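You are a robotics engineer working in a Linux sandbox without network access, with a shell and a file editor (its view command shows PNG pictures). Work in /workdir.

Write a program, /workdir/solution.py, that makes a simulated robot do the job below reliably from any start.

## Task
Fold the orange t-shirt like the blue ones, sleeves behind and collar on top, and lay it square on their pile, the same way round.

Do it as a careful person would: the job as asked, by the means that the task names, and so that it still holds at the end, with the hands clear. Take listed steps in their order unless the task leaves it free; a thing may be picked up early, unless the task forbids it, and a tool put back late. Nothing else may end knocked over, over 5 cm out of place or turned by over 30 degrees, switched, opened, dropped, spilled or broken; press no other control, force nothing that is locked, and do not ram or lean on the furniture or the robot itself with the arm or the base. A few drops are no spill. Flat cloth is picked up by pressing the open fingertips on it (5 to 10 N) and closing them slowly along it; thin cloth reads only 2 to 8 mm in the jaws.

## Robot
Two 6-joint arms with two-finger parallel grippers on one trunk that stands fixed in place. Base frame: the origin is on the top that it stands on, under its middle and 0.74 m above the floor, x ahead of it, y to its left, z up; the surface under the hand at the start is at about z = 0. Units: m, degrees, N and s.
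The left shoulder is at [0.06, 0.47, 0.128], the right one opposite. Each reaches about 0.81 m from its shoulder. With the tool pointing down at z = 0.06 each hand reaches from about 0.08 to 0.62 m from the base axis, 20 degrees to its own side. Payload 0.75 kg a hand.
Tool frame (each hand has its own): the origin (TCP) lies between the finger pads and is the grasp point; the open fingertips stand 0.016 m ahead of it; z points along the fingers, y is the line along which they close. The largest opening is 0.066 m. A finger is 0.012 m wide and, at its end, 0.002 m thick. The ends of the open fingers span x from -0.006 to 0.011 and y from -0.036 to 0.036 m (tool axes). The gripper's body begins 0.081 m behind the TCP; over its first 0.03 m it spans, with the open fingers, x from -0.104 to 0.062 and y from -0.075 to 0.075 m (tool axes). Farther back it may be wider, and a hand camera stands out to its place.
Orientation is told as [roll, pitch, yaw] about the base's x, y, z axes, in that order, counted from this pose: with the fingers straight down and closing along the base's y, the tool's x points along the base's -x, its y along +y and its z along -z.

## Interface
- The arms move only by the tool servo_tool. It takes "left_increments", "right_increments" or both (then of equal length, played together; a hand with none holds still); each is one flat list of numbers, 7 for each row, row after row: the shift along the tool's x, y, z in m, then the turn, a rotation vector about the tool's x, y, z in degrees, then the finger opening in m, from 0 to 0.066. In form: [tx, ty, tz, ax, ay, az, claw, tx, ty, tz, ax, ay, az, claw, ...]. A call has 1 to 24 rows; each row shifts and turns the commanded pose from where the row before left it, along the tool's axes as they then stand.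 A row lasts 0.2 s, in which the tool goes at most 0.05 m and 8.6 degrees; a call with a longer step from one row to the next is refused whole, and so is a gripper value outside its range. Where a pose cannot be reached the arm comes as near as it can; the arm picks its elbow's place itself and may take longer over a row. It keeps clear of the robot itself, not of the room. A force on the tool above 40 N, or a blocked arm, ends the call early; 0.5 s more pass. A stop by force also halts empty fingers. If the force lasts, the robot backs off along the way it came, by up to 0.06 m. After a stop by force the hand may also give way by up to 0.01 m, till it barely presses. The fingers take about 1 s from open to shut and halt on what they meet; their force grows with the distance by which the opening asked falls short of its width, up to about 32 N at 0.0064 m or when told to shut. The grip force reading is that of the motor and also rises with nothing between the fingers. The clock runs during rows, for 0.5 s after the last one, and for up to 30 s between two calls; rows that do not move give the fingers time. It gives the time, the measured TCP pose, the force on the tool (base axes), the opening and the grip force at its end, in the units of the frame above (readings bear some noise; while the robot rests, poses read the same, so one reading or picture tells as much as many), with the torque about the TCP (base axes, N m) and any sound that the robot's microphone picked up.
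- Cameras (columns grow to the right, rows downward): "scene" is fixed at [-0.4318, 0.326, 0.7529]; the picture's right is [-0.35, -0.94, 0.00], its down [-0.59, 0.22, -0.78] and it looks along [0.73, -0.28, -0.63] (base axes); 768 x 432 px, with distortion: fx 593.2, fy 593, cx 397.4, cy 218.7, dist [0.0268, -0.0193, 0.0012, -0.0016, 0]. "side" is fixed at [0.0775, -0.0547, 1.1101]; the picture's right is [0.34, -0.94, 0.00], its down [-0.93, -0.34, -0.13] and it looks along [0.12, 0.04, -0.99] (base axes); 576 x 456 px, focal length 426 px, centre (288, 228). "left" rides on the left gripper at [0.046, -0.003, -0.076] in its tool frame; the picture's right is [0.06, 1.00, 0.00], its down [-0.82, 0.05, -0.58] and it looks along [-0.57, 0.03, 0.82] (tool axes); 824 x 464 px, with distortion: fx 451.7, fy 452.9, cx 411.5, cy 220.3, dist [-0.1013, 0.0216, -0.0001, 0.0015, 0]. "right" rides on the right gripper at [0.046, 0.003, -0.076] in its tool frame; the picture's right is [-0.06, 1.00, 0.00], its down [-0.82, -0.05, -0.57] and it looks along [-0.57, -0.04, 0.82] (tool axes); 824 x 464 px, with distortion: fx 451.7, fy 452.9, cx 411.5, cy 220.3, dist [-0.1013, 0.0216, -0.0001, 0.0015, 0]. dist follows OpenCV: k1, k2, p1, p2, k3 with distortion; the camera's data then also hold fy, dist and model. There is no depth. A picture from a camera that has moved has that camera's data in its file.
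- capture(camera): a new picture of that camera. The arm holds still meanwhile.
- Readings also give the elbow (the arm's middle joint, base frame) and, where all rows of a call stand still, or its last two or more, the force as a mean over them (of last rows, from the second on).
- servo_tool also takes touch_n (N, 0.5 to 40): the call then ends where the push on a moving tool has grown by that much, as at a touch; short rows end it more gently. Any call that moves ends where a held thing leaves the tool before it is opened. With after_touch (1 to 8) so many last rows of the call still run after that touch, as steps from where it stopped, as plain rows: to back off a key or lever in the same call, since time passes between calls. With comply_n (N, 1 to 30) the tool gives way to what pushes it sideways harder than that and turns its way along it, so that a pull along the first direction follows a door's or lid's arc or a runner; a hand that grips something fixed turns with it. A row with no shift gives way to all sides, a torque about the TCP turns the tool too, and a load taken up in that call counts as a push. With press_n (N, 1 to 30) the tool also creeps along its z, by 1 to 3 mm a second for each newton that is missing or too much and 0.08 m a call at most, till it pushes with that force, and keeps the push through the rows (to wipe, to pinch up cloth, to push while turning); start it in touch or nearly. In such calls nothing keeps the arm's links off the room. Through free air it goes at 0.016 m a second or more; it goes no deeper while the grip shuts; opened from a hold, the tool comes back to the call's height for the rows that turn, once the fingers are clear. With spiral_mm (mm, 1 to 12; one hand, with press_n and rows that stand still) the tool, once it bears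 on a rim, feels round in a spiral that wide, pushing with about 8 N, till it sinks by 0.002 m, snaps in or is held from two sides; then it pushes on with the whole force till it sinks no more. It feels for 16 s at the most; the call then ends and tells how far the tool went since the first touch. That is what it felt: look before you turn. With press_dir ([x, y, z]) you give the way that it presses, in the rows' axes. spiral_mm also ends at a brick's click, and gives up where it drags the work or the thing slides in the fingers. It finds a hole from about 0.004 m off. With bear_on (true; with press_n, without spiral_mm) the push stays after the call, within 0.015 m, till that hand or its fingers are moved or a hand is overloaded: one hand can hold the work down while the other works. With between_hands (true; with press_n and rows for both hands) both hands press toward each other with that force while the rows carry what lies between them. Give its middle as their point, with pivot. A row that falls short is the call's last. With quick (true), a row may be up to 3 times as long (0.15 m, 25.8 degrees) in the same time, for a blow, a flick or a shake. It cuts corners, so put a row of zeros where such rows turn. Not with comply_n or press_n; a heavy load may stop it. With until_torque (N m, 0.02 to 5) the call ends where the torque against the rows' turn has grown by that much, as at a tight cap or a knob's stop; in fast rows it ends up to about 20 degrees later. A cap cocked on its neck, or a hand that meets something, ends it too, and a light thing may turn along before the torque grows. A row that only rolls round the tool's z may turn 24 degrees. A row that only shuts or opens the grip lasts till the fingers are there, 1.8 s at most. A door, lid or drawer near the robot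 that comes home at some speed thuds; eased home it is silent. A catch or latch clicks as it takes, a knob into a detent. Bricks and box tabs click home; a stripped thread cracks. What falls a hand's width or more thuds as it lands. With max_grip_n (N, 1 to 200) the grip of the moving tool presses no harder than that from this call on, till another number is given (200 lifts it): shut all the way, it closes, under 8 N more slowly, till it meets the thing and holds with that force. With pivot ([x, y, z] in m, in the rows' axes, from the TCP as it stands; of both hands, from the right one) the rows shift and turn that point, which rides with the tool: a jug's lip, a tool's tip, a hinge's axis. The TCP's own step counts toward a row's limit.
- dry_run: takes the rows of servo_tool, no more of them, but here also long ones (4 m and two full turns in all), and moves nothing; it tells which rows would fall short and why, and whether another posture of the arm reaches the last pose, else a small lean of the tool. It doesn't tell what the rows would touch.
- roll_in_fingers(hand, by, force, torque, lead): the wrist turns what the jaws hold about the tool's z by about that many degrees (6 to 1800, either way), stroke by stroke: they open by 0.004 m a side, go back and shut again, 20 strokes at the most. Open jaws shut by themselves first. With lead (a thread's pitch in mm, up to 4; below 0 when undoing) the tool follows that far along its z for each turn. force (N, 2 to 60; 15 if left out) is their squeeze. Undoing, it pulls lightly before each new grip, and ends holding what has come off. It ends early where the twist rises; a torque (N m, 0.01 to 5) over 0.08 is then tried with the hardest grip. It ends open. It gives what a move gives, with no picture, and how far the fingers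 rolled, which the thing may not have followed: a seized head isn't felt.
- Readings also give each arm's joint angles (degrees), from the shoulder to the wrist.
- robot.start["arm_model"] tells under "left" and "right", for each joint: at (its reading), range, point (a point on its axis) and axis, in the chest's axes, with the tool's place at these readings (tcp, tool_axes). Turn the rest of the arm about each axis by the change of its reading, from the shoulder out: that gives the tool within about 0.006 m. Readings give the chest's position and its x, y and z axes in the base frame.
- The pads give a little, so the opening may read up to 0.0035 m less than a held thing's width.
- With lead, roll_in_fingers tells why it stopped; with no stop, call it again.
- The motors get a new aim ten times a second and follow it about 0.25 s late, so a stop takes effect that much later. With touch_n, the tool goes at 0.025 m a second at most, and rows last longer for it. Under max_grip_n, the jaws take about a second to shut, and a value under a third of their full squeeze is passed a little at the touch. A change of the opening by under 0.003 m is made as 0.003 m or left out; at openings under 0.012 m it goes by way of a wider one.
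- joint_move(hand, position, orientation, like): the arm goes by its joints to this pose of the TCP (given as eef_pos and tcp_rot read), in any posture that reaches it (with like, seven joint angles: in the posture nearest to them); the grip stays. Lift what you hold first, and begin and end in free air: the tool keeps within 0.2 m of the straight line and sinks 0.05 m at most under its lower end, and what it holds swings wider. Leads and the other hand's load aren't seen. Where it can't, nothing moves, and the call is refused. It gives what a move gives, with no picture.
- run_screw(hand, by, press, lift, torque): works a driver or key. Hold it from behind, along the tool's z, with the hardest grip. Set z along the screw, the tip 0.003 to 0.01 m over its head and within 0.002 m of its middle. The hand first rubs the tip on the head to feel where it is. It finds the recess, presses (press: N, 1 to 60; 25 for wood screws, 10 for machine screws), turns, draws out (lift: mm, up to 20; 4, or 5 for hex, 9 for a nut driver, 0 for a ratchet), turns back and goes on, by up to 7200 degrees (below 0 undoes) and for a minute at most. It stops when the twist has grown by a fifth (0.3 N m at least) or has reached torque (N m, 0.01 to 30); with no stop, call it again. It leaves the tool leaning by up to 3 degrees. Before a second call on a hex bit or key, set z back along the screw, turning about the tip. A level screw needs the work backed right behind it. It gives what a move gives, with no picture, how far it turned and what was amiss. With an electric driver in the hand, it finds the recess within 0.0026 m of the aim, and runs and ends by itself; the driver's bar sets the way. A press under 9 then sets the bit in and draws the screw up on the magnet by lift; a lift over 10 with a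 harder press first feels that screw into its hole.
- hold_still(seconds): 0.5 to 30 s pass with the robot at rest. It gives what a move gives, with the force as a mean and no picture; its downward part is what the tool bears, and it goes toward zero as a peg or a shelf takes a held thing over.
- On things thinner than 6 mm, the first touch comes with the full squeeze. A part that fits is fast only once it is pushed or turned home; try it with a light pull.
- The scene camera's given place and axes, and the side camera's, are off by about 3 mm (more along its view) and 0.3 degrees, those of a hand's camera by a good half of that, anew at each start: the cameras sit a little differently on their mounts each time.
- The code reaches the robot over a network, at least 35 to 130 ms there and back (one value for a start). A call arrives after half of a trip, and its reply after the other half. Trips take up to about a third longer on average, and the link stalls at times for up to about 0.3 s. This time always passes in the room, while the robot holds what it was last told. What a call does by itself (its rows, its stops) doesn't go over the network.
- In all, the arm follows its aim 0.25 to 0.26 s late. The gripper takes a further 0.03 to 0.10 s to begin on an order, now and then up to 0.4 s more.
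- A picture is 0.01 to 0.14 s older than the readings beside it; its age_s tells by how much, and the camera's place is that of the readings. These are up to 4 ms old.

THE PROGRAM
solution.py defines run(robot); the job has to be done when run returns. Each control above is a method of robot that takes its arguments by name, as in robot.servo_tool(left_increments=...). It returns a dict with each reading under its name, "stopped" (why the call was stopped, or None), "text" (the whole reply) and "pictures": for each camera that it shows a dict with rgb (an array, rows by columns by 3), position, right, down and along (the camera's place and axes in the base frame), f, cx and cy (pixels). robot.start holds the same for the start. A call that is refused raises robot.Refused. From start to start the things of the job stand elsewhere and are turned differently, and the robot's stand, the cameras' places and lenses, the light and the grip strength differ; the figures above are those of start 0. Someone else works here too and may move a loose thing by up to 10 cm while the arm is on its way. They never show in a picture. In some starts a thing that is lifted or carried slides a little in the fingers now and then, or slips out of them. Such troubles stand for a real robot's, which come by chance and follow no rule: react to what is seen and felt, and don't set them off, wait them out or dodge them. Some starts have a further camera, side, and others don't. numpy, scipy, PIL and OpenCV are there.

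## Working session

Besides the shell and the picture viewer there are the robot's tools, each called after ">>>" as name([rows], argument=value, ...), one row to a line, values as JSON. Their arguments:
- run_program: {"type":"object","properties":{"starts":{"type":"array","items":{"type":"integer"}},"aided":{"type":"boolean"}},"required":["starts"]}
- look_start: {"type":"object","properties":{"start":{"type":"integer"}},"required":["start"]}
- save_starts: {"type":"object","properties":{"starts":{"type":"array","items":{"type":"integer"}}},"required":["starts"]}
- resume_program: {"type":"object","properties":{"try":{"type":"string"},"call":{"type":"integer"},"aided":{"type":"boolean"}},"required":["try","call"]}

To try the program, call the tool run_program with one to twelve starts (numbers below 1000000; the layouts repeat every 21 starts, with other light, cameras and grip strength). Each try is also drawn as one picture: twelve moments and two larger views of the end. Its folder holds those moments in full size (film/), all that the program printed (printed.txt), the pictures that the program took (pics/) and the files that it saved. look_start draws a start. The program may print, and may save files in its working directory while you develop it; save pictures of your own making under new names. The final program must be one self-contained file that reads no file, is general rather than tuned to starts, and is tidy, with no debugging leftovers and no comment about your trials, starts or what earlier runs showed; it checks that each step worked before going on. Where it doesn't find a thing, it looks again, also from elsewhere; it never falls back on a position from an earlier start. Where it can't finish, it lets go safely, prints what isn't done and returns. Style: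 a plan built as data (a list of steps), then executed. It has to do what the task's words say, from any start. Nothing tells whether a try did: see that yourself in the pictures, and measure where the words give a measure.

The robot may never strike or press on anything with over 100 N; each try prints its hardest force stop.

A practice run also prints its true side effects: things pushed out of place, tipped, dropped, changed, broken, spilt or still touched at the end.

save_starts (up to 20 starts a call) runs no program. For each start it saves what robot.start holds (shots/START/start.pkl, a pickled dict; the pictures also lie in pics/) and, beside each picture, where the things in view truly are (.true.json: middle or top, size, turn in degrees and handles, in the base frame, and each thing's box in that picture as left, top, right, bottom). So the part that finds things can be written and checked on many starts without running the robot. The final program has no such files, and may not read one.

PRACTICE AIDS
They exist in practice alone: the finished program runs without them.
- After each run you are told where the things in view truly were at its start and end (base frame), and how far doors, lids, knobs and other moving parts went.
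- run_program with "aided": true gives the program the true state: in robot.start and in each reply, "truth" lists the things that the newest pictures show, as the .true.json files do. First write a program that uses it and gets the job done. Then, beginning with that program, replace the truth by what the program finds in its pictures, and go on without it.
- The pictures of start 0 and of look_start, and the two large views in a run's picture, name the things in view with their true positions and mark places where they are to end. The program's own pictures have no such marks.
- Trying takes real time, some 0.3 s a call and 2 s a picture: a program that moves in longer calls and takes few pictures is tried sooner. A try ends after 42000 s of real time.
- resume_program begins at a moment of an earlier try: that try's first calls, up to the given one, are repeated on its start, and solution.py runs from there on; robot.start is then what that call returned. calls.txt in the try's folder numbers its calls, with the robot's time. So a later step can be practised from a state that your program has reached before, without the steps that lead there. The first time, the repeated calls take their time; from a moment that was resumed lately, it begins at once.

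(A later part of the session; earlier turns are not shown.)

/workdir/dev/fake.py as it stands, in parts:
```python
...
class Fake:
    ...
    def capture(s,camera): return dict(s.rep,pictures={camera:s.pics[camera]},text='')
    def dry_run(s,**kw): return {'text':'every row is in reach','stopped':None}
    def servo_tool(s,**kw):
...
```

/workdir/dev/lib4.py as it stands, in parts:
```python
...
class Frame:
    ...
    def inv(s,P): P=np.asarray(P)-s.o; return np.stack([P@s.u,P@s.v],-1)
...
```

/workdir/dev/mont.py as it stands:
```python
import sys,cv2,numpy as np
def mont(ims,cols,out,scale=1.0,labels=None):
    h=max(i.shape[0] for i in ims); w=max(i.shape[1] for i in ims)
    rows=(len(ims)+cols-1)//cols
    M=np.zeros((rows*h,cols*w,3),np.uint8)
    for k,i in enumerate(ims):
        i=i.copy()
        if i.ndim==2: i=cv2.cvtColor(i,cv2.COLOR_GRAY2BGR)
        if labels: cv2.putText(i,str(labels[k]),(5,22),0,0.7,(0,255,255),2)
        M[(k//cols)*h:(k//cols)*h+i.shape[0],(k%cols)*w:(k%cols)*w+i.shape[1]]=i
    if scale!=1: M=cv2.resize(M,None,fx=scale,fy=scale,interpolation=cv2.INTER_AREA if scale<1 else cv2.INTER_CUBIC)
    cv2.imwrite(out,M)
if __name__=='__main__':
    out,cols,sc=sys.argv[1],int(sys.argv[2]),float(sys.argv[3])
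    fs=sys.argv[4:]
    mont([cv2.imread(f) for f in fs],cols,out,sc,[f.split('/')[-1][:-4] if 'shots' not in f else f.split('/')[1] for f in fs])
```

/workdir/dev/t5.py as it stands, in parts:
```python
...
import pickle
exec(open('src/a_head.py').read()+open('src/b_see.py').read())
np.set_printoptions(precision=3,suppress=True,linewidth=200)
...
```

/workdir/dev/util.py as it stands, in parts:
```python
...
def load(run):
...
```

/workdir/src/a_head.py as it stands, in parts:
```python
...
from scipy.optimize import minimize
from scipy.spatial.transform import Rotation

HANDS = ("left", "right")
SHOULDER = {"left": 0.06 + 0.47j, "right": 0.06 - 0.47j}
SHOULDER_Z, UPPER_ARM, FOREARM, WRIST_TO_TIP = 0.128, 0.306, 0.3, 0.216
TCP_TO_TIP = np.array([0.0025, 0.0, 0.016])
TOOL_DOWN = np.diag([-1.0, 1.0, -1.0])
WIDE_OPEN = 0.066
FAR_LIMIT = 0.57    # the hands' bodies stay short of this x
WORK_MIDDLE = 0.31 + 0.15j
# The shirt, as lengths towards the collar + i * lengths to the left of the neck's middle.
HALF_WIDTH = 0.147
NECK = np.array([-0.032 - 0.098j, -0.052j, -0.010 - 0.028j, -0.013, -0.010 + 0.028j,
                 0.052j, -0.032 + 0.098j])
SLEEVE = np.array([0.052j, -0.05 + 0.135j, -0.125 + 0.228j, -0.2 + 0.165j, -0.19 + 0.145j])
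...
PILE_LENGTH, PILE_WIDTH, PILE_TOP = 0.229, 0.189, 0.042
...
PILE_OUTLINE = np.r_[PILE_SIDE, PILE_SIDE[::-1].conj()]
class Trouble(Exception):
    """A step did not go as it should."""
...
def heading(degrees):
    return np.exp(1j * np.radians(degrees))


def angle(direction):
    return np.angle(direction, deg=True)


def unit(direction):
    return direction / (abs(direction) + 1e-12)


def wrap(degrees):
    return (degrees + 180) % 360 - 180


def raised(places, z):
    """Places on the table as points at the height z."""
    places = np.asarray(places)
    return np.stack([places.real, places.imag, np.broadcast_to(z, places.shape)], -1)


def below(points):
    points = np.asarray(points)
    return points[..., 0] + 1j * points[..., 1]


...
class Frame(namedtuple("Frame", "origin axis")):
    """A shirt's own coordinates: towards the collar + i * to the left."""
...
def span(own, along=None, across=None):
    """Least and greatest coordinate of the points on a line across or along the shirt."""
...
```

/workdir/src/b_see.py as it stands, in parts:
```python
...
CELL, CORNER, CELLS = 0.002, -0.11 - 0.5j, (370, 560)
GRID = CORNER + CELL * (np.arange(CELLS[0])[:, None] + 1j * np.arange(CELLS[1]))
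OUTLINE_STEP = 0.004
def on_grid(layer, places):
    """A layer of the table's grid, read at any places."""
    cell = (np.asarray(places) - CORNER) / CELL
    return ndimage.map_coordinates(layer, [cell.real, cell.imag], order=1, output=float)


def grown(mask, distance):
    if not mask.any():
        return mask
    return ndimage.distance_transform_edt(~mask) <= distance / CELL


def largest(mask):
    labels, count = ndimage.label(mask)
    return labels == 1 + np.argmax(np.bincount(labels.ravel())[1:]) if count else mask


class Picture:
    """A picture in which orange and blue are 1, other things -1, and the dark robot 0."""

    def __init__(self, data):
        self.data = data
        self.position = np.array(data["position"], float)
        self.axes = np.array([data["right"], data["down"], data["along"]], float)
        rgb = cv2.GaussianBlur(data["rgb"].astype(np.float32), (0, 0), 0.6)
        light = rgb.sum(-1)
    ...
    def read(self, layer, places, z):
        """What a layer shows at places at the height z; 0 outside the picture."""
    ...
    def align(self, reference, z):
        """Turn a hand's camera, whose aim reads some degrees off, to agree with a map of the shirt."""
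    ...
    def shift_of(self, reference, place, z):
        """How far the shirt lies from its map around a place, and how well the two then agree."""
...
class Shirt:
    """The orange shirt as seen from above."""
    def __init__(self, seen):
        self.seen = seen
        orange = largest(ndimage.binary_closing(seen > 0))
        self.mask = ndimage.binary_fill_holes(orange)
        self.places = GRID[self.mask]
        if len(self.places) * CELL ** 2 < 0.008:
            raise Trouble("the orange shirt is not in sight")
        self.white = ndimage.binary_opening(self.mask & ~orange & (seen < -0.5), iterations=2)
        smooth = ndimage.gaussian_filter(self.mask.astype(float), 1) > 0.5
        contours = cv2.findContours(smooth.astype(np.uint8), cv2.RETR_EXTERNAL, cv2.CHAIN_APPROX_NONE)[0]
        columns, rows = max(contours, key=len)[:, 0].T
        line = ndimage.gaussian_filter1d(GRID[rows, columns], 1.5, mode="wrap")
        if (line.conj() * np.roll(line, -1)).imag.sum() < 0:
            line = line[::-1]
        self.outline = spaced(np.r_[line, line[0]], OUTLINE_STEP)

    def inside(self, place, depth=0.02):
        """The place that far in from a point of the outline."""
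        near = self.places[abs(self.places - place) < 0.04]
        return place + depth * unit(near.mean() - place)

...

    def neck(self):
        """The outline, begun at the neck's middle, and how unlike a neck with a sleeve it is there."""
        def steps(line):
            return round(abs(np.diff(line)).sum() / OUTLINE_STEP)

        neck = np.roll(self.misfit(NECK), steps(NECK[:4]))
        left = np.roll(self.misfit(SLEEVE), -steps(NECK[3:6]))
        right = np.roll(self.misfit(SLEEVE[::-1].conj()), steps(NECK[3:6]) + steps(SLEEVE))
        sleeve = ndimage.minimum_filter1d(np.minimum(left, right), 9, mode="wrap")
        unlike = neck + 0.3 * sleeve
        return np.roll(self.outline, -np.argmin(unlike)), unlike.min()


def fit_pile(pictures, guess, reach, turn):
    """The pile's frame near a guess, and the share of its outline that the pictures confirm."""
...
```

```bash
cd /workdir; python3 - <<'E'
s=open('src/a_head.py').read()
s=s.replace('TOOL_DOWN = np.diag([-1.0, 1.0, -1.0])','TOOL_DOWN = Rotation.from_euler("y", 180, degrees=True)')
s=s.replace('WIDE_OPEN = 0.066\n','WIDE_OPEN, EMPTY = 0.066, 0.0009    # finger openings\nSAG = 0.02          # how far a hand sinks for each metre that it reaches out\nSPIN_LIMIT = 160\n')
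open('src/a_head.py','w').write(s)
E
cat > src/c_arms.py <<'E'


# ---------------------------------------------------------------- arm geometry
# A pose is the fingertips' x, y and z; the hand's outward tilt, lean and spin, counted
# from straight down in the plane of its arm; and the opening.

def pose_at(place, z, tilt=0, spin=0, opening=0):
    return np.array([place.real, place.imag, z, tilt, 0, spin, opening], float)


def shifted(pose, by):
    return pose + np.r_[by, 0, 0, 0, 0]


def opened(pose, opening):
    return np.r_[pose[:6], opening]


def turning(axis, degrees):
    return Rotation.from_rotvec(np.asarray(degrees)[..., None] * axis, degrees=True)


def upright(yaw, pitch=0):
    """Tool axes with level fingertips, pitched so that the fingers point towards the yaw."""
    return turning([0, 0, 1], yaw) * turning([0, -1, 0], pitch) * TOOL_DOWN


def bearing(hand, points):
    return angle(below(points) - SHOULDER[hand])


def tool_axes(hand, poses):
    own = Rotation.from_euler("YXZ", poses[..., 3:6] * [-1, 1, 1], degrees=True)
    return turning([0, 0, 1], bearing(hand, poses)) * own * TOOL_DOWN


def posed(hand, tips, axes, opening=0):
    own = turning([0, 0, 1], -bearing(hand, tips)) * axes * TOOL_DOWN
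    angles = own.as_euler("YXZ", degrees=True) * [-1, 1, 1]
    return np.concatenate([tips, angles, np.full_like(tips[..., :1], opening)], -1)


def sag(hand, points):
    return SAG * abs(below(points) - SHOULDER[hand])[..., None] * [0, 0, 1]


def motor_aim(hand, poses):
    """The TCP's place and axes that bring the fingertips to these poses."""
    axes = tool_axes(hand, poses)
    return poses[..., :3] - axes.apply(TCP_TO_TIP) + sag(hand, poses), axes


def strain(hand, poses):
    """How far the wrist is from the shoulder, and how far it is bent."""
    tilt, lean = np.radians(poses[..., 3]), np.radians(poses[..., 4])
    out = abs(below(poses) - SHOULDER[hand]) - WRIST_TO_TIP * np.sin(tilt) * np.cos(lean)
    out = np.hypot(out, WRIST_TO_TIP * np.sin(lean))
    up = (poses[..., :3] + sag(hand, poses))[..., 2] - SHOULDER_Z + WRIST_TO_TIP * np.cos(tilt) * np.cos(lean)
    distance = np.hypot(out, up)
    cosine = (FOREARM ** 2 + distance ** 2 - UPPER_ARM ** 2) / (2 * FOREARM * distance)
    return distance, 90 + np.degrees(np.arctan2(up, out) - np.arccos(cosine.clip(-1, 1)) - tilt)


def in_reach(hand, poses):
    """The poses, tilted outward as far as the arm needs and drawn in where it is too short."""
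    more = np.arange(0, 125, 0.5)
    options = poses[:, None] + more[:, None] * [0, 0, 0, 1, 0, 0, 0]
    distance, bend = strain(hand, options)
    excess = np.maximum(500 * (distance - 0.59), bend - 120).clip(0)
    best = np.arange(len(poses)), np.argmin(excess + 1e-5 * more, 1)
    poses = options[best]
    poses[:, :3] -= raised(heading(bearing(hand, poses)) * (distance[best] - 0.598).clip(0), 0)
    return poses


def hull(hand, pose):
    """Points on the outside of a gripper."""
    finger = pose[6] / 2 + 0.004
    slices = [(0, -0.009, 0.009, finger), (-0.025, -0.01, 0.01, finger + 0.008),
              (-0.05, -0.015, 0.015, finger + 0.018), (-0.097, -0.106, 0.06, 0.06),
              (-0.13, -0.106, 0.07, 0.06), (-0.21, -0.045, 0.045, 0.045)]
    points = [(x, y, z) for z, back, front, side in slices
              for x in np.linspace(back, front, 5) for y in (-side, 0, side)]
    return pose[:3] + tool_axes(hand, pose).apply(points)


# A pinch: the ridge is the way that the pinched fold runs; with a pitch, the fingers lean towards it.
# The hand must be able to spin on by `spin` afterwards.
Grip = namedtuple("Grip", "place ridge opening pitch spin z", defaults=(0.036, None, 0, 0))


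def grip_poses(hand, grip, pile):
    """The poses in which a hand can make a pinch, best first."""
    turn, pitch = (a.ravel() for a in np.meshgrid(np.arange(-180, 180, 15), np.arange(-30, 51, 6)))
    if grip.pitch is None:
        cost = (wrap(2 * turn) / 60) ** 2 + (pitch / 20) ** 2
    else:
        cost = (turn / 10) ** 2 + (pitch / 10) ** 2
        pitch = pitch + grip.pitch
    tips = np.tile(raised(grip.place, grip.z), (len(turn), 1))
    poses = posed(hand, tips, upright(angle(grip.ridge) + turn, pitch), grip.opening)
    distance, bend = strain(hand, poses + [0, 0, 0.025, 0, 0, 0, 0])
    cost += (np.maximum(abs(poses[:, 5]), abs(poses[:, 5] + grip.spin)) / 135) ** 6 + (poses[:, 5] / 200) ** 2
    fit = (distance < 0.589) & (bend < 118) & (abs(poses[:, 5]) < SPIN_LIMIT) & (pitch > -36) & (pitch < 52)
    for pose in poses[fit][np.argsort(cost[fit])]:
        points = hull(hand, pose)
        own = pile.own(below(points[points[:, 2] < PILE_TOP + 0.005]))
        on_pile = (abs(own.real) < PILE_LENGTH / 2 + 0.004) & (abs(own.imag) < PILE_WIDTH / 2 + 0.004)
        if points[:, 0].max() < FAR_LIMIT and not on_pile.any():
            yield pose


PARK = {"left": pose_at(0.253 + 0.623j, 0.285, 20, 0, WIDE_OPEN),
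        "right": pose_at(0.273 - 0.552j, 0.285, 20, 0, WIDE_OPEN)}


# ---------------------------------------------------------------- moving

class Arms:
    """The two arms: where they were sent, and what they last reported."""

    def __init__(self, robot):
        self.robot, self.reading = robot, robot.start
        self.sent, self.astray = {}, set()
        self.take_stock(HANDS)

    def measured(self, hand):
        axes = Rotation.from_euler("xyz", self.reading[f"{hand}_tcp_rot"], degrees=True) * TOOL_DOWN
        tip = self.reading[f"{hand}_eef_pos"] + axes.apply(TCP_TO_TIP)
        return posed(hand, tip, axes, min(self.reading[f"{hand}_opening"], WIDE_OPEN))

    def take_stock(self, hands):
        """After a stop the arms go on from where they are."""
        for hand in hands:
            pose = self.measured(hand)
            self.sent[hand] = opened(shifted(pose, -sag(hand, pose)), self.sent.get(hand, pose)[6])
            self.astray.add(hand)

    def holds(self, hand):
        return self.sent[hand][6] == 0 and self.reading[f"{hand}_opening"] > EMPTY

    def picture(self, camera):
        return Picture(self.robot.capture(camera=camera)["pictures"][camera])

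    def track(self, ways, step, turn):
        """Poses for the hands together through their waypoints, at most a step and a turn apart."""
        count = max(len(way) for way in ways.values())
        at = np.linspace(0, count, max(120, 12 * count) + 1)
        dense, effort = {}, np.full(len(at) - 1, 1e-6)
        for hand, way in ways.items():
            corners = np.array([self.sent[hand], *way])
            poses = np.stack([np.interp(at, range(len(corners)), part) for part in corners.T], 1)
            poses[1:] = in_reach(hand, poses[1:])
            axes = tool_axes(hand, poses)
            effort = np.max([effort, np.linalg.norm(np.diff(poses[:, :3], axis=0), axis=1) / step,
                             np.degrees((axes[:-1].inv() * axes[1:]).magnitude()) / turn], 0)
            dense[hand] = poses
        effort = np.r_[0, np.cumsum(effort)]
        shares = np.ones(int(np.ceil(effort[-1])))
        if len(shares) > 2:
            shares = np.r_[0.5, shares[1:], 0.5]
        at = effort[-1] * np.cumsum(shares) / shares.sum()
        return {hand: np.stack([np.interp(at, effort, part) for part in poses.T], 1)
                for hand, poses in dense.items()}

    def rows(self, tracks, longest):
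        """The tracks as servo rows, split where a row would be too long."""
        steps = {}
        for hand, poses in tracks.items():
            places, axes = motor_aim(hand, np.array([self.sent[hand], *poses]))
            back = axes[:-1].inv()
            steps[hand] = np.c_[back.apply(np.diff(places, axis=0)), (back * axes[1:]).as_rotvec(degrees=True),
                                np.array(poses)[:, 6].clip(0, WIDE_OPEN)]
        sizes = [np.linalg.norm(step[:, i:i + 3], axis=1) / limit
                 for step in steps.values() for i, limit in ((0, 0.0499), (3, 8.59))]
        parts = np.ceil(np.max(sizes, 0) / longest).clip(1).astype(int)
        return {f"{hand}_increments": np.array([
            np.r_[turning(row[3:6], -k / n).apply(row[:3] / n), row[3:6] / n, row[6]]
            for row, n in zip(step, parts) for k in range(n)]) for hand, step in steps.items()}

    def play(self, tracks, quick=False):
        rows = self.rows(tracks, 3 if quick else 1)
        self.sent.update({hand: poses[-1] for hand, poses in tracks.items()})
        for first in range(0, len(next(iter(rows.values()))), 24):
            call = {name: part[first:first + 24].ravel().tolist() for name, part in rows.items()}
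            self.reading = self.robot.servo_tool(**call, quick=quick)
            if self.reading["stopped"] or "out of reach" in self.reading["text"]:
                self.take_stock(tracks)
                raise Trouble(self.reading["stopped"] or "a place was out of reach")

    def move(self, ways, step=0.046, rest=0, quick=False):
        tracks = self.track(ways, 0.09, 18) if quick else self.track(ways, step, 8.2)
        self.play({hand: [*poses] + [poses[-1]] * rest for hand, poses in tracks.items()}, quick)

    def nudge(self, shifts):
        self.play({hand: [shifted(self.sent[hand], by)] for hand, by in shifts.items()})

    def set_fingers(self, hands, opening):
        self.play({hand: [opened(self.sent[hand], opening)] for hand in hands})

    def can_move(self, ways):
        rows = self.rows(self.track(ways, 0.08, 20), 10)
        call = {name: part[:24].ravel().tolist() for name, part in rows.items()}
        return "every row is in reach" in self.robot.dry_run(**call)["text"]

    def park(self, hands=HANDS):
        """Take empty hands out of the way and out of the cameras' view."""
        ways = {}
        for hand in hands:
            pose = self.sent[hand]
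            if hand not in self.astray and not np.allclose(pose, PARK[hand], atol=1e-3):
                way = (pose + PARK[hand]) / 2
                ways[hand] = [shifted(way, [0.02, 0, 0.03]), PARK[hand]]
        if ways:
            self.move(ways, quick=True)
        for hand in self.astray & set(hands):
            place, axes = motor_aim(hand, PARK[hand])
            self.reading = self.robot.joint_move(
                hand=hand, position=place.tolist(), like=[0, 0, 0, 90, 0, 90, 0],
                orientation=(axes * TOOL_DOWN).as_euler("xyz", degrees=True).tolist())
            if self.reading["stopped"]:
                self.take_stock([hand])
                raise Trouble(self.reading["stopped"])
            self.sent[hand] = opened(PARK[hand], self.sent[hand][6])
            self.astray.remove(hand)

    def approach(self, grips, pile):
        """Ways to just above the pinches that keep clear of the robot and of each other, or None."""
        ways, taken = {}, np.array([[9.0, 9, 9]])
        for hand, grip in grips.items():
            refused = []
            for pose in grip_poses(hand, grip, pile):
                points = hull(hand, pose)
                crowded = grip.pitch is None and cdist(points, taken).min() < 0.03
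                if crowded or any(abs(pose - other).max() < 20 for other in refused):
                    continue
                ways[hand] = [shifted(pose, [0, 0, z]) for z in (0.13, 0.03, 0)]
                if self.can_move(ways):
                    taken = points
                    break
                refused.append(ways.pop(hand)[-1])
                if len(refused) > 7:
                    break
            if hand not in ways:
                return None
        return ways

    def pinch(self, shirt, choices, pile):
        """Pinch the cloth in the first of the chosen ways that the arms can take, and lift it a little."""
        for grips in choices:
            ways = self.approach(grips, pile)
            if ways:
                break
        else:
            raise Trouble("the place to pinch is out of reach")
        self.move({hand: way[:1] for hand, way in ways.items()}, quick=True)
        self.move({hand: way[1:2] for hand, way in ways.items()}, step=0.04, rest=1)
        self.aim(shirt, grips)
        self.press(grips)
        self.set_fingers(grips, 0)
        self.nudge({hand: [0, 0, self.measured(hand)[2] + 0.015 - self.sent[hand][2]] for hand in grips})
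        self.check_hold(grips)
        return grips

    def aim(self, shirt, grips):
        """Bring the fingertips over their places on the cloth, as the hands' own cameras see it."""
        aims = {}
        for hand, grip in grips.items():
            shift, agreement = self.picture(hand).shift_of(shirt.seen, grip.place, grip.z + 0.005)
            if agreement < 0.55:
                raise Trouble("the shirt no longer lies as it was seen")
            aims[hand] = grip.place + shift
        for _ in range(3):
            errors = {hand: aim - below(self.measured(hand)) for hand, aim in aims.items()}
            if max(map(abs, errors.values())) < 0.003:
                break
            self.nudge({hand: raised(error, -0.004) for hand, error in errors.items()})

    def press(self, grips, force=10):
        """Lower the open fingertips until they press on the cloth."""
        self.move({hand: [shifted(self.sent[hand], [0, 0, grip.z - 0.002 - self.measured(hand)[2]])]
                   for hand, grip in grips.items()}, step=0.015)
        for _ in range(6):
            shifts = {}
            for hand in grips:
                missing = force - self.reading[f"{hand}_wrist_force"][2]
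                give = abs(below(self.sent[hand]) - SHOULDER[hand]) ** 2 / 280
                if missing > 2.5:
                    shifts[hand] = [0, 0, -np.clip(missing * give + 0.001, 0.003, 0.012)]
            if not shifts:
                break
            self.nudge(shifts)

    def check_hold(self, hands):
        for hand in hands:
            if not self.holds(hand):
                raise Trouble(f"the {hand} hand holds no cloth")

    def release(self, hands, opening=0.025):
        """Open the fingers a little and draw them out of the cloth."""
        self.set_fingers(hands, opening)
        ways = {}
        for hand in hands:
            back = tool_axes(hand, self.sent[hand]).apply([0, 0, -0.04])
            ways[hand] = [shifted(self.sent[hand], back + [0, 0, 0.06])]
        self.move(ways, step=0.035)


class Hold:
    """Both hands on one line of the cloth, which runs from the right hand to the left one.

    A waypoint is the line's middle, its direction and its height, and may end with how far
    the left and the right hand roll about the line.
    """

    def __init__(self, arms, grips, stretch):
        self.arms = arms
        left, right = (arms.measured(hand) for hand in HANDS)
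        self.middle, line = below(left + right) / 2, below(left - right)
        self.direction, self.length = angle(line), abs(line) + stretch
        self.direction = wrap(self.direction - 90) + 90
        self.state = np.array([self.middle, self.direction, (left[2] + right[2]) / 2, 0, 0])
        self.axes, self.trims = {}, {hand: np.zeros(3) for hand in HANDS}
        for hand, grip in grips.items():
            closing = below(tool_axes(hand, arms.sent[hand]).apply([0, 1, 0]))
            self.axes[hand] = upright(angle(closing) - 90 - self.direction, grip.pitch or 0)

    def go(self, *waypoints, step=0.046, rest=0):
        corners = np.array([self.state] + [(*waypoint, 0, 0)[:5] for waypoint in waypoints])
        at = np.arange(1, 4 * len(waypoints) + 1) / 4
        middle, *parts = (np.interp(at, range(len(corners)), part) for part in corners.T)
        direction, z, *rolls = np.real(parts)
        ways = {}
        for hand, side, roll in zip(HANDS, (0.5, -0.5), rolls):
            tips = raised(middle + side * self.length * heading(direction), z) + self.trims[hand]
            axes = turning([0, 0, 1], direction) * turning([1, 0, 0], roll) * self.axes[hand]
            poses = posed(hand, tips, axes)
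            spins = np.unwrap(np.r_[self.arms.sent[hand][5], poses[:, 5]], period=360)
            poses[:, 5] = spins[1:].clip(-SPIN_LIMIT, SPIN_LIMIT)
            ways[hand] = poses
        self.state = corners[-1]
        self.arms.move(ways, step, rest)
        self.arms.check_hold(HANDS)

    def trim(self):
        """From here on, make up for how far the hands have come to rest off their places."""
        self.trims = {hand: (self.arms.sent[hand] - self.arms.measured(hand))[:3] for hand in HANDS}
E
sed -i 's/^from scipy.spatial.transform import Rotation/from scipy.spatial.distance import cdist\nfrom scipy.spatial.transform import Rotation/' src/a_head.py
python3 - <<'E'
import pickle
s=pickle.load(open('/workdir/shots/0/start.pkl','rb'))
for k,v in s.items():
    if k not in('pictures',): print(k,str(v)[:900])
E
```

```text
stopped None
text time: 0.0
left_eef_pos: [0.2845, 0.3695, 0.304]
left_tcp_rot: [0.4, 1.0, -0.1]
left_wrist_force: [1.0, 0.4, -0.1]
left_wrist_torque: [-0.03, 0.0, -0.01]
left_opening: 0.066
left_gripper_force: 0.1
left_joint angles: [24.1, -19.0, 0.0, 95.0, 0.1, 105.1, 23.9]
left_elbow: [0.022, 0.4869, 0.4309]
right_eef_pos: [0.3947, -0.4696, 0.2023]
right_tcp_rot: [-0.1, 1.1, 0.4]
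right_wrist_force: [-0.6, -0.7, -0.8]
right_wrist_torque: [0.02, -0.02, -0.02]
right_opening: 0.066
right_gripper_force: 0.0
right_joint angles: [0.2, -3.7, 0.0, 99.3, -0.2, 85.6, -0.3]
right_elbow: [0.0999, -0.4701, 0.431]
chest position: [-0.0001, -0.0001, 0.128]
chest axes: [[1.0, 0.0, 0.0], [0.0, 1.0, 0.0], [0.0, 0.0, 1.0]]
time 0.0
left_eef_pos [0.2845, 0.3695, 0.304]
left_tcp_rot [0.4, 1.0, -0.1]
left_wrist_force [1.0, 0.4, -0.1]
left_wrist_torque [-0.03, 0.0, -0.01]
left_opening 0.066
left_gripper_force 0.1
left_joint angles [24.1, -19.0, 0.0, 95.0, 0.1, 105.1, 23.9]
left_elbow [0.022, 0.4869, 0.4309]
right_eef_pos [0.3947, -0.4696, 0.2023]
right_tcp_rot [-0.1, 1.1, 0.4]
right_wrist_force [-0.6, -0.7, -0.8]
right_wrist_torque [0.02, -0.02, -0.02]
right_opening 0.066
right_gripper_force 0.0
right_joint angles [0.2, -3.7, 0.0, 99.3, -0.2, 85.6, -0.3]
right_elbow [0.0999, -0.4701, 0.431]
chest position [-0.0001, -0.0001, 0.128]
chest axes [[1.0, 0.0, 0.0], [0.0, 1.0, 0.0], [0.0, 0.0, 1.0]]
arm_model {'left': {'at': [24.1, -18.99, 0.0, 94.98, 0.07, 105.09, 23.93], 'range': [[-175.0, 175.0], [-104.0, 70.0], [0.0, 0.0], [2.0, 178.0], [-175.0, 175.0], [-105.0, 126.0], [-175.0, 175.0]], 'point': [[0.06, 0.47, -0.048], [0.06, 0.47, 0.0], [0.06, 0.47, 0.0], [0.0223, 0.4869, 0.3031], [0.1994, 0.4076, 0.3515], [0.288, 0.368, 0.3757], [0.2861, 0.3687, 0.271]], 'axis': [[0.0, 0.0, -1.0], [0.4084, 0.9128, 0.0], [0.0, 0.0, 0.0], [0.4084, 0.9128, 0.0], [-0.8857, 0.3962, -0.2421], [0.4086, 0.9127, -0.0011], [0.0176, -0.0067, 0.9998]], 'slides': [False, False, False, False, False, False, False], 'tcp': [0.2845, 0.3693, 0.176], 'tool_axes': [[-0.9999, 0.0024, 0.0169], [0.0026, 1.0, 0.0066], [-0.0168, 0.0067, -0.9998]]}, 'right': {'at': [0.15, -3.68, 0.0, 99.3, -0.15, 85.56, -0.28], 'range':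 [[-175.0, 175.0], [-104.0, 70.0], [0.0, 0.0], [2.0, 178.0], [-175.0, 175.0], [-105.0, 126.0], [-175.0, 175.0]]
```

```bash
cd /workdir; python3 - <<'E'
s=open('src/c_arms.py').read()
s=s.replace('''            if hand not in self.astray and not np.allclose(pose, PARK[hand], atol=1e-3):
                way = (pose + PARK[hand]) / 2
                ways[hand] = [shifted(way, [0.02, 0, 0.03]), PARK[hand]]
''','''            if not self.is_parked(hand):
                ways[hand] = [shifted((pose + PARK[hand]) / 2, [0.02, 0, 0.03]), PARK[hand]]
''').replace('''            pose = self.sent[hand]
            if not self.is_parked''','''            if not self.is_parked''').replace('shifted((pose + PARK[hand])','shifted((self.sent[hand] + PARK[hand])')
s=s.replace('''            self.sent[hand] = opened(PARK[hand], self.sent[hand][6])
''','')
s=s.replace('''    def picture(self, camera):''','''    def is_parked(self, hand):
        return np.allclose(self.sent[hand], PARK[hand], atol=1e-3)

    def picture(self, camera):''')
s=s.replace('''        for hand in self.astray & set(hands):''','''        for hand in sorted(self.astray & set(hands)):''')
s=s.replace('''    def approach(self, grips, pile):''','''    def view(self, place, height=0.52):
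        """A picture from above a place, by the camera of the nearer hand."""
        hand, other = sorted(HANDS, key=lambda hand: abs(place - SHOULDER[hand]))
        out = place - SHOULDER[hand]
        reach = np.clip(abs(out), 0.3, 0.45)
        tilt = 44 + np.degrees(np.arctan2(abs(out) - reach, height))
        pose = pose_at(SHOULDER[hand] + reach * unit(out), height, tilt, SPIN_LIMIT, WIDE_OPEN)
        self.park([other])
        self.move({hand: [shifted(pose, tool_axes(hand, pose).apply(CAMERA_TO_TIP))]}, rest=2, quick=True)
        return self.picture(hand)

    def approach(self, grips, pile):''')
s=s.replace('''    def __init__(self, arms, grips, stretch):
        self.arms = arms
        left, right = (arms.measured(hand) for hand in HANDS)
        self.middle, line = below(left + right) / 2, below(left - right)
        self.direction, self.length = angle(line), abs(line) + stretch
        self.direction = wrap(self.direction - 90) + 90
        self.state = np.array([self.middle, self.direction, (left[2] + right[2]) / 2, 0, 0])
''','''    def __init__(self, arms, grips):
        self.arms = arms
        left, right = (arms.measured(hand) for hand in HANDS)
        self.middle, line = below(left + right) / 2, below(left - right)
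        self.direction, self.length = line_direction(line), abs(line)
        self.state = np.array([self.length, self.middle, self.direction, (left[2] + right[2]) / 2, 0, 0])
''')
s=s.replace('''    the left and the right hand roll about the line.
''','''    the left and the right hand roll about the line.  A new length is reached at the next waypoint.
''')
s=s.replace('''[(*waypoint, 0, 0)[:5] for waypoint in waypoints])''','''[(self.length, *waypoint, 0, 0)[:6] for waypoint in waypoints])''')
s=s.replace('''        middle, *parts = (np.interp(at, range(len(corners)), part) for part in corners.T)
        direction, z, *rolls = np.real(parts)
''','''        parts = np.array([np.interp(at, range(len(corners)), part) for part in corners.T])
        middle, (length, _, direction, z, *rolls) = parts[1], parts.real
''').replace('side * self.length * heading(direction)','side * length * heading(direction)')
s=s.replace('''class Hold:''','''def line_direction(line):
    """The direction of a line from the right hand to the left one; 90 when they are side by side."""
    return wrap(angle(line) - 90) + 90


class Hold:''')
open('src/c_arms.py','w').write(s)
s=open('src/a_head.py').read()
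s=s.replace('TOOL_DOWN = ','CAMERA_TO_TIP = np.array([-0.0435, 0.0, 0.092])\nTOOL_DOWN = ',1)
s=s.replace('HALF_WIDTH = 0.147\n','HALF_WIDTH = 0.147\nPRINT = -0.137 + 0j\n')
open('src/a_head.py','w').write(s)
s=open('src/b_see.py').read()
s=s.replace('''class Picture:''','''def unseen(layer):
    return ndimage.binary_opening(abs(layer) < 0.5, iterations=2)


def filled(layer, other):
    """A layer with its unseen parts taken from another."""
    return np.where(grown(unseen(layer), 0.004) & (abs(other) > abs(layer)), other, layer)


class Picture:''')
s=s.replace('''        self.white = ndimage.binary_opening(self.mask & ~orange & (seen < -0.5), iterations=2)
''','''        self.white = GRID[ndimage.binary_opening(self.mask & ~orange & (seen < -0.5), iterations=2)]
        self.print = self.white.mean() if 0.0025 < len(self.white) * CELL ** 2 < 0.006 else None
''')
s=s.replace('''    def neck(self):
        """The outline, begun at the neck's middle, and how unlike a neck with a sleeve it is there."""''','''    def neck(self, expected=None):
        """The outline, begun at the neck's middle, or None where no neck with a sleeve shows in it."""''')
s=s.replace('''        return np.roll(self.outline, -np.argmin(unlike)), unlike.min()
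''','''        if expected is not None:
            unlike -= 0.003 * (abs(self.outline - expected) < 0.06)
        return np.roll(self.outline, -np.argmin(unlike)) if unlike.min() < 0.0075 else None
''')
s+='''

def find_pile(picture):
    """The frame of the blue pile in a picture, or None."""
    blue = GRID[largest(picture.read(picture.blue, GRID, PILE_TOP) > 0.5)]
    if len(blue) * CELL ** 2 < 0.01:
        return None
    frame, confirmed = fit_pile([picture], Frame(blue.mean(), 1), 0.06, 50)
    return frame if confirmed > 0.33 else None
'''
open('src/b_see.py','w').write(s)
E
cat > src/d_job.py <<'E'


# ---------------------------------------------------------------- looking

class Job:
    """What is known of the shirt and the pile, and what has been done so far."""

    def __init__(self, robot):
        self.arms = Arms(robot)
        self.cameras = [name for name in ("side", "scene") if name in robot.start["pictures"]]
        self.shirt = self.pile = None
        self.pile_from_above = False
        self.taken = []      # the steps begun since the shirt was last drawn out
        self.left_at = {}    # where the last finished step left a "tip", the "neck", the "crease" or the "package"
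        self.draws = 0       # times drawn out in a row
        self.missed = []     # places where a pinch caught nothing

    def look(self):
        self.arms.park()
        fixed = {name: self.arms.picture(name) for name in self.cameras}
        self.look_at_shirt(fixed, PILE_TOP + 0.012 if "package" in self.left_at else 0.005)
        if "package" not in self.left_at:
            self.look_at_pile(fixed)
        self.arms.park()

    def look_at_shirt(self, fixed, z):
        """Map the shirt from above; the hands' cameras fill in what the fixed one can't see."""
        maps = {name: picture.read(picture.orange, GRID, z) for name, picture in fixed.items()}
        seen, viewed = maps.get("side", np.zeros(CELLS)), np.zeros(CELLS, bool)
        for _ in range(5):
            known = filled(seen, maps["scene"])
            shirt = largest(known > 0.5)
            if shirt.sum() * CELL ** 2 < 0.008:
                shirt = abs(GRID - WORK_MIDDLE) < 0.3
            blind = GRID[largest(grown(shirt, 0.012) & unseen(seen) & ~viewed)]
            if len(blind) < 100:
                break
            place = blind[np.argmin(abs(blind - blind.mean()))]
            picture = self.arms.view(place)
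            picture.align(known, z)
            seen = filled(seen, picture.read(picture.orange, GRID, z))
            viewed |= abs(GRID - place) < 0.06
        self.shirt = Shirt(filled(seen, maps["scene"]))

    def look_at_pile(self, fixed):
        self.pile_from_above = False
        for name, picture in fixed.items():
            pile = find_pile(picture)
            if pile:
                self.pile, self.pile_from_above = pile, name == "side"
                return
        for place in PILE_SEARCH:
            self.pile = self.pile or find_pile(self.arms.view(place))
        if not self.pile:
            raise Trouble("the blue pile is not in sight")

    def survey_pile(self):
        """Measure the pile from two heights, which shows how far the hand's camera aims off."""
        heights = np.array([0.46, 0.27])
        pictures = [self.arms.view(self.pile.origin, height) for height in heights]
        self.arms.park()
        high, low = (find_pile(picture) for picture in pictures)
        if not (high and low):
            raise Trouble("the blue pile is not in sight")
        share = (heights[1] - PILE_TOP) / (heights[0] - heights[1])
        self.pile = Frame(low.origin + share * (low.origin - high.origin), unit(low.axis + high.axis))

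    def pinch(self, choices):
        return self.arms.pinch(self.shirt, choices, self.pile)


# ---------------------------------------------------------------- how the shirt lies
# Each of these gives what its step needs to know, or None where the shirt doesn't lie that way.

def tips(job):
    """Points of the outline, those farthest from where the shirt was last held first."""
    outline = job.shirt.outline
    distance = abs(outline - job.left_at.get("tip", job.shirt.places.mean()))
    for place in job.missed:
        distance[abs(outline - place) < 0.04] *= 0.7
    found = []
    for tip in outline[np.argsort(-distance)]:
        if all(abs(tip - other) > 0.04 for other in found):
            found.append(tip)
    return found


def long_ends(job):
    """The two ends of a shirt that lies long enough for them to be corners."""
    outline = job.shirt.outline
    distance = abs(outline[:, None] - outline)
    if distance.max() > (0.39 if job.draws > 1 else 0.42):
        return outline[list(np.unravel_index(distance.argmax(), distance.shape))]
    return None


def shoulders(job, arc=0.135):
    """Places on the shoulders to the left and the right of the neck as seen from above, and the neck."""
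    outline = job.shirt.neck(job.left_at.get("neck"))
    if outline is None:
        return None
    steps = round(arc / OUTLINE_STEP)
    left, right = (job.shirt.inside(outline[i], 0.021) for i in (steps, -steps))
    return (left, right, outline[0]) if abs(left - right) > 0.17 else None


def own_shoulders(job):
    """The shirt's own left and right shoulder, once it is known which face is up."""
    found = shoulders(job, 0.15)
    if found is None:
        return None
    left, right, neck = found
    chest = Frame(neck, -1j * unit(left - right))(PRINT)
    if np.sum(abs(job.shirt.white - chest) < 0.08) * CELL ** 2 < 0.0006:
        if abs(neck - job.left_at.get("neck", np.inf)) > 0.06:
            return None
        left, right = right, left
    return (left, right) if abs(line_direction(left - right) - 90) < 118 else None


def spread_frame(job):
    """The frame, at the print, of a shirt spread face up with its collar far; and its half width."""
    shirt = job.shirt
    if shirt.print is None:
        return None
    frame, stations = Frame(shirt.print, 1), np.arange(-0.22, -0.095, 0.01)
    for _ in range(3):
        own = frame.own(shirt.places)
        sides = np.array([span(own, along=along) for along in stations])
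        slope, offset = np.polyfit(stations, sides.mean(1), 1)
        frame = Frame(frame(1j * offset), frame.axis * unit(1 + 1j * slope))
    own, half_widths = frame.own(shirt.places), np.diff(sides)[:, 0] / 2
    ends = np.array([span(own, across=across) for across in (-0.06, 0.06)])
    checks = [abs(angle(frame.axis)) < 30,
              abs(half_widths - HALF_WIDTH).max() < 0.022,
              abs(frame.own(shirt.print).imag - PRINT.imag) < 0.025,
              abs(ends - [-0.26, 0.14]).max() < 0.045]
    return (frame, np.median(half_widths)) if all(checks) else None


def halved_frame(job):
    """The frame, at the crease, of a shirt with its hem folded behind; and its length."""
    shirt = job.shirt
    if shirt.print is None or "crease" not in job.left_at:
        return None
    frame, stations = Frame(shirt.print, FOLD_PLACE.axis), np.arange(-0.09, 0.091, 0.01)
    for _ in range(3):
        own = frame.own(shirt.places)
        slope, offset = np.polyfit(stations, [span(own, across=across)[0] for across in stations], 1)
        frame = Frame(frame(offset), frame.axis * unit(1 - 1j * slope))
    own = frame.own(shirt.places)
    sides = np.median([span(own, along=along) for along in (0.02, 0.025, 0.03)], 0)
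    middle = (sides.mean() - PRINT.imag) / 2
    length = np.mean([span(own, across=middle + across)[1] for across in (-0.055, 0.055)])
    checks = [abs(angle(frame.axis / FOLD_PLACE.axis)) < 25,
              abs(sides - middle - [-HALF_WIDTH, HALF_WIDTH]).max() < 0.04,
              abs(frame.own(shirt.print).real - HALF_LINE) < 0.03,
              abs(length - PILE_LENGTH) < 0.022]
    return (Frame(frame(1j * middle), frame.axis), length) if all(checks) else None


def lies_on_pile(job):
    """Whether the shirt lies face up on the pile with its edges on the pile's."""
    if "package" not in job.left_at or job.shirt.print is None:
        return False
    own, half = job.pile.own(job.shirt.places), np.array([[PILE_LENGTH], [PILE_WIDTH]]) * [-0.5, 0.5]
    edges = [np.median([span(own, across=across) for across in (-0.06, -0.045, 0.045, 0.06)], 0),
             np.median([span(own, along=along) for along in (-0.08, -0.04, 0, 0.04)], 0)]
    beyond = np.maximum(abs(own.real) - half[0, 1], abs(own.imag) - half[1, 1]).max()
    return abs(edges - half).max() < 0.025 and beyond < 0.035


# ---------------------------------------------------------------- the steps
# Each is given what the look found, and returns where it has left which part of the shirt.

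def pair(left, right, middle, direction, opening=0.036):
    """Pinches for both hands on a line that will be carried to a middle and a direction."""
    grips = {}
    for hand, place, side in zip(HANDS, (left, right), (0.14, -0.14)):
        swing = angle((middle + side * heading(direction) - SHOULDER[hand]) / (place - SHOULDER[hand]))
        grips[hand] = Grip(place, left - right, opening, spin=direction - line_direction(left - right) - swing)
    return grips


def either_way(one, other, middle, direction):
    """Both ways to share two places between the hands, that which needs less turning first."""
    orders = sorted([(one, other), (other, one)],
                    key=lambda order: abs(line_direction(order[0] - order[1]) - 60 - direction / 3))
    return [pair(*order, middle, direction) for order in orders
            if abs(line_direction(order[0] - order[1]) - 90) < 125]


def trail(arms, hand):
    """Hang the shirt from one hand and lay it out long."""
    over = HANG_PLACE[hand]
    arms.move({hand: [shifted(arms.sent[hand], [0, 0, 0.1]), pose_at((over + WORK_MIDDLE) / 2, 0.38, 20),
                      pose_at(over, 0.58, 45)]}, rest=1)
    arms.check_hold([hand])
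    arms.move({hand: [pose_at(TRAIL_END, 0.03, 35)]})
    arms.release([hand], 0.035)
    return {"tip": TRAIL_END}


def draw_out(job, tips):
    def grip(tip):
        place = job.shirt.inside(tip)
        own = job.pile.own(place)
        inner = job.pile(own.real.clip(-0.085, 0.085) + 1j * own.imag.clip(-0.065, 0.065))
        if abs(place - inner) < 0.035 and on_grid(job.shirt.seen, [inner])[0] > 0.5:
            return Grip(inner, place - tip, 0.04, z=PILE_TOP + 0.01)
        return Grip(place, place - tip, 0.04)

    job.taken, job.draws = [], job.draws + 1
    hand, = job.pinch({hand: grip(tip)} for hand in HANDS for tip in tips[:8])
    return trail(job.arms, hand)


def open_by_ends(job, ends):
    lane = 0.16j
    one, other = (job.shirt.inside(end) for end in ends)
    hold = Hold(job.arms, job.pinch(either_way(one, other, 0.2 + lane, 90)))
    hold.length = 0.32
    hold.go((hold.middle, hold.direction, 0.16), (0.21 + lane, 90, 0.41), rest=1)
    hold.go((0.14 + lane, 90, 0.34), (0.41 + lane, 90, 0.08), (0.48 + lane, 90, 0.025))
    job.arms.release(HANDS, 0.035)
    return {}


def lay_chest_open(job, shoulders):
    """Lay the shirt across the table, where its face shows and either hand reaches either shoulder."""
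    end = 0.31 + 1j * max(0.05, job.pile(PILE_OUTLINE).imag.max() + 0.09)
    hold = Hold(job.arms, job.pinch(either_way(*shoulders[:2], end, 0)))
    hold.length = max(hold.length, 0.215) + 0.018
    hold.go((hold.middle, hold.direction, 0.14), (0.31 + 0.15j, 0, 0.42), rest=1)
    hold.go((0.31 + 0.15j, 0, 0.37), (0.31 + 0.29j, 0, 0.23), (end + 0.06j, 0, 0.06), (end, 0, 0.02))
    job.arms.release(HANDS)
    return {"neck": end - 0.045j}


def spread(job, shoulders):
    lane = 0.18j
    hold = Hold(job.arms, job.pinch([pair(*shoulders, 0.3 + lane, 90)]))
    hold.length = max(hold.length, 0.24) + 0.02
    hold.go((hold.middle, hold.direction, 0.14), (0.22 + lane, 90, 0.43), rest=1)
    hold.go((0.11 + lane, 90, 0.39), (0.40 + lane, 90, 0.085), (0.485 + lane, 90, 0.02))
    job.arms.release(HANDS)
    return {"neck": 0.535 + lane}


def fold_hem_behind(job, found):
    """Hang the shirt over its middle line and lay it down with the hem half underneath."""
    frame, half_width = found
    pile = FOLD_PLACE.own(job.pile(PILE_OUTLINE))
    place = Frame(FOLD_PLACE(np.clip(pile.real.max() + 0.04, 0, 0.04)), FOLD_PLACE.axis)
    direction = angle(place.axis) + 90
    sides = frame(-HALF_LINE + (half_width - 0.018) * np.array([1j, -1j]))
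    hold = Hold(job.arms, job.pinch([pair(*sides, place.origin, direction, 0.034)]))
    hold.length += 0.02
    hold.go((hold.middle, hold.direction, 0.12), (place(0.255), direction, 0.25), rest=1)
    hold.go((place(0.25), direction, 0.208), (place(0.06), direction, 0.058, -15, -20),
            (place(0.005), direction, 0.017, -25, -40), step=0.035)
    job.arms.release(HANDS, 0.02)
    return {"crease": place.origin}


def lay_on_pile(job, found):
    """Hang the shirt from its left fold line and lay it on the pile so that both sides turn under."""
    frame, length = found
    if not job.pile_from_above:
        job.survey_pile()
    crease_end, collar_end = 0.025, length - 0.052
    hold = Hold(job.arms, job.pinch([{
        "left": Grip(frame(collar_end + 1j * FOLD_LINE), frame.axis, 0.04, -12),
        "right": Grip(frame(crease_end + 1j * FOLD_LINE), frame.axis, 0.048, 22)}]))
    hold.length += 0.018
    over, way = zigzag(Frame(job.pile((crease_end + collar_end - length) / 2), job.pile.axis), hold.length)
    hold.go((hold.middle - 0.06j * frame.axis, hold.direction, 0.2), *over, rest=1)
    hold.trim()
    hold.go(*way, step=0.025)
    job.arms.release(HANDS)
    return {"package": job.pile.origin}


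def zigzag(target, length):
    """Waypoints to beside the pile, and on over it with as long a drag as the left arm allows."""
    across = np.arange(-0.165, 0.1, 0.005)
    furthest = across[np.argmax(abs(target(0.03 + length / 2 + 1j * across) - SHOULDER["left"]) < 0.8)]
    share = np.clip((furthest - SHORT_DRAG[:, 1].min()) / (LONG_DRAG - SHORT_DRAG)[2, 1], 0, 1)
    way = []
    for along, left, right, z, *rolls in SHORT_DRAG + share * (LONG_DRAG - SHORT_DRAG):
        left, right = max(left, furthest), max(right, furthest - 0.035)
        skew = np.degrees(np.arcsin((left - right) / length))
        way.append((target(along + 0.5j * (left + right)), angle(target.axis) + skew, PILE_TOP + z, *rolls))
    beside = target(0.03 + 0.1j)
    ahead = beside + max(0, 0.21 - beside.real)
    return [(ahead, angle(target.axis), PILE_TOP + 0.32)], way


# ---------------------------------------------------------------- the plan

# After each look the last step is taken whose `find` gives something and that has tries left.
Step = namedtuple("Step", "name find act tries")
PLAN = [
    Step("draw the shirt out", tips, draw_out, 1),
    Step("open it by its ends", long_ends, open_by_ends, 2),
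    Step("lay its chest open", shoulders, lay_chest_open, 2),
    Step("spread it face up", own_shoulders, spread, 3),
    Step("fold the hem behind", spread_frame, fold_hem_behind, 3),
    Step("lay it on the pile with the sleeves behind", halved_frame, lay_on_pile, 3),
]
MOST_STEPS = 30


def take_next_step(job):
    for step in reversed(PLAN):
        found = step.find(job) if job.taken.count(step) < step.tries else None
        if found is not None:
            print(step.name)
            job.taken.append(step)
            if step is not PLAN[0]:
                job.draws = 0
            job.left_at = step.act(job, found)
            return


def let_go(job):
    """Put down whatever the hands still hold, and take them clear."""
    arms = job.arms
    for _ in range(4):
        try:
            carrier = [hand for hand in HANDS if arms.holds(hand) and arms.sent[hand][2] > 0.06][:1]
            others = [hand for hand in HANDS if hand not in carrier and not arms.is_parked(hand)]
            if others:
                arms.release(others, 0.035)
                arms.park(others)
            if carrier:
                job.left_at = {}
                job.left_at = trail(arms, *carrier)
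            arms.park()
            return
        except (Trouble, arms.robot.Refused) as trouble:
            print(f"  while letting go: {trouble}")


def run(robot):
    job = Job(robot)
    for count in range(MOST_STEPS + 1):
        try:
            job.look()
            if lies_on_pile(job):
                print("The shirt lies folded on the pile.")
                return
            if count < MOST_STEPS:
                take_next_step(job)
        except (Trouble, robot.Refused) as trouble:
            print(f"  {trouble}")
            let_go(job)
    print("Not done: the shirt does not lie neatly folded on the pile.")
E
cat >> src/a_head.py <<'E'


# ---------------------------------------------------------------- places and ways of the fold

HANG_PLACE = {"left": 0.17 + 0.31j, "right": 0.25 + 0.14j}
TRAIL_END = 0.495 - 0.05j
PILE_SEARCH = (0.2 - 0.2j, 0.35 - 0.3j, 0.35 - 0.05j)
FOLD_PLACE = Frame(0.228 + 0.088j, heading(45))    # the crease of the halved shirt
HALF_LINE = 0.086    # from the print's middle down to the crease
FOLD_LINE = 0.095    # from the shirt's middle line out to the side folds

# The hands' way over the pile: towards the collar, the left and the right hand to the left
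# of the pile's middle, height over the pile, and the left and the right hand's roll.
SHORT_DRAG = np.array([[0.03, 0.04, 0.04, 0.277, 0, 0],
                       [0.03, -0.05, -0.05, 0.232, 0, 0],
                       [0.03, -0.06, -0.07, 0.177, 0, 0],
                       [0.025, -0.06, -0.07, 0.097, 0, 0],
                       [0.015, -0.02, -0.02, 0.06, -15, 0],
                       [0, 0.05, 0.05, 0.035, -35, -5],
                       [0, 0.085, 0.098, 0.02, -45, -10]])
LONG_DRAG = np.array([[0.03, 0.04, 0.04, 0.247, 0, 0],
                      [0.03, -0.08, -0.08, 0.197, 0, 0],
                      [0.03, -0.165, -0.165, 0.137, 0, 0],
                      [0.025, -0.115, -0.115, 0.157, 0, 0],
                      [0.015, -0.04, -0.04, 0.127, 0, 0],
                      [0, 0.06, 0.06, 0.065, -35, -5],
                      [0, 0.085, 0.098, 0.02, -45, -10]])
E
cat > dev/build.py <<'E'
"""build.py [tail ...] : solution.py from src, with optional dev tails"""
import sys
s=''.join(open('/workdir/src/'+f).read() for f in('a_head.py','b_see.py','c_arms.py','d_job.py'))
for t in sys.argv[1:]: s+='\n\n'+open('/workdir/dev/'+t+'.py').read()
open('/workdir/solution.py','w').write(s)
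E
python3 dev/build.py; cat > dev/t7.py <<'E'
import sys; sys.path.insert(0,'/workdir/dev'); sys.path.insert(0,'/workdir')
from util import load
import pickle, types, numpy as np
from solution import *
np.set_printoptions(precision=3,suppress=True,linewidth=200)
for run in ('010_start7','029_start7','035_start7','033_start7','017_start7'):
    last={}
    for n,name,kw,d in load('runs/'+run):
        if name!='mark': last.update(d.get('pictures') or {}); continue
        if kw.startswith(('hang','close')): continue
        p=Picture(last['side']); s=Shirt(p.read(p.orange,GRID,.054 if kw.startswith('done') else .005)); j=types.SimpleNamespace(shirt=s,left_at={'crease':0,'package':0},pile=Frame(.232-.139j,heading(28)))
        a,b=spread_frame(j),halved_frame(j); t=d['truth_now']
        print(run,kw,'white %.1f'%(len(s.white)*.04),'flat',a and (np.round(a[0].own(s.print),3),np.round(a[0].own(below(t['neck'])),3),a[1]),'half',b and (np.round(b[0].own(s.print),3),np.round(b[0].own(below(t['neck'])),3),b[1]),lies_on_pile(j))
E
python3 dev/t7.py
```

```text
010_start7 begin white 35.0 flat (np.complex128(-0+0.008j), np.complex128(0.126+0.004j), np.float64(0.14526718474770706)) half None False
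010_start7 turn white 0.0 flat None half None False
010_start7 held white 13.5 flat None half None False
010_start7 strip white 38.0 flat None half None False
010_start7 held white 17.8 flat None half None False
010_start7 done white 39.6 flat None half None False
029_start7 begin white 35.2 flat (np.complex128(-0+0.008j), np.complex128(0.126+0.004j), np.float64(0.14526718474770706)) half None False
029_start7 half white 42.3 flat None half (np.complex128(0.081+0.006j), np.complex128(0.226+0.001j), np.float64(0.23194320571729196)) False
029_start7 done white 29.8 flat None half None False
029_start7 done pat white 29.9 flat None half None False
035_start7 begin white 42.1 flat None half (np.complex128(0.081+0.006j), np.complex128(0.226+0.001j), np.float64(0.23194320571330884)) False
035_start7 done white 36.3 flat None half None True
033_start7 begin white 42.1 flat None half (np.complex128(0.081+0.006j), np.complex128(0.226+0.001j), np.float64(0.23194320571330884)) False
033_start7 done white 39.4 flat None half None True
017_start7 begin white 35.2 flat (np.complex128(-0+0.008j), np.complex128(0.126+0.004j), np.float64(0.14526718474770706)) half None False
017_start7 half white 37.4 flat None half (np.complex128(0.063+0.008j), np.complex128(0.209+0.006j), np.float64(0.21500406914513243)) False
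017_start7 done white 34.0 flat None half None True
```

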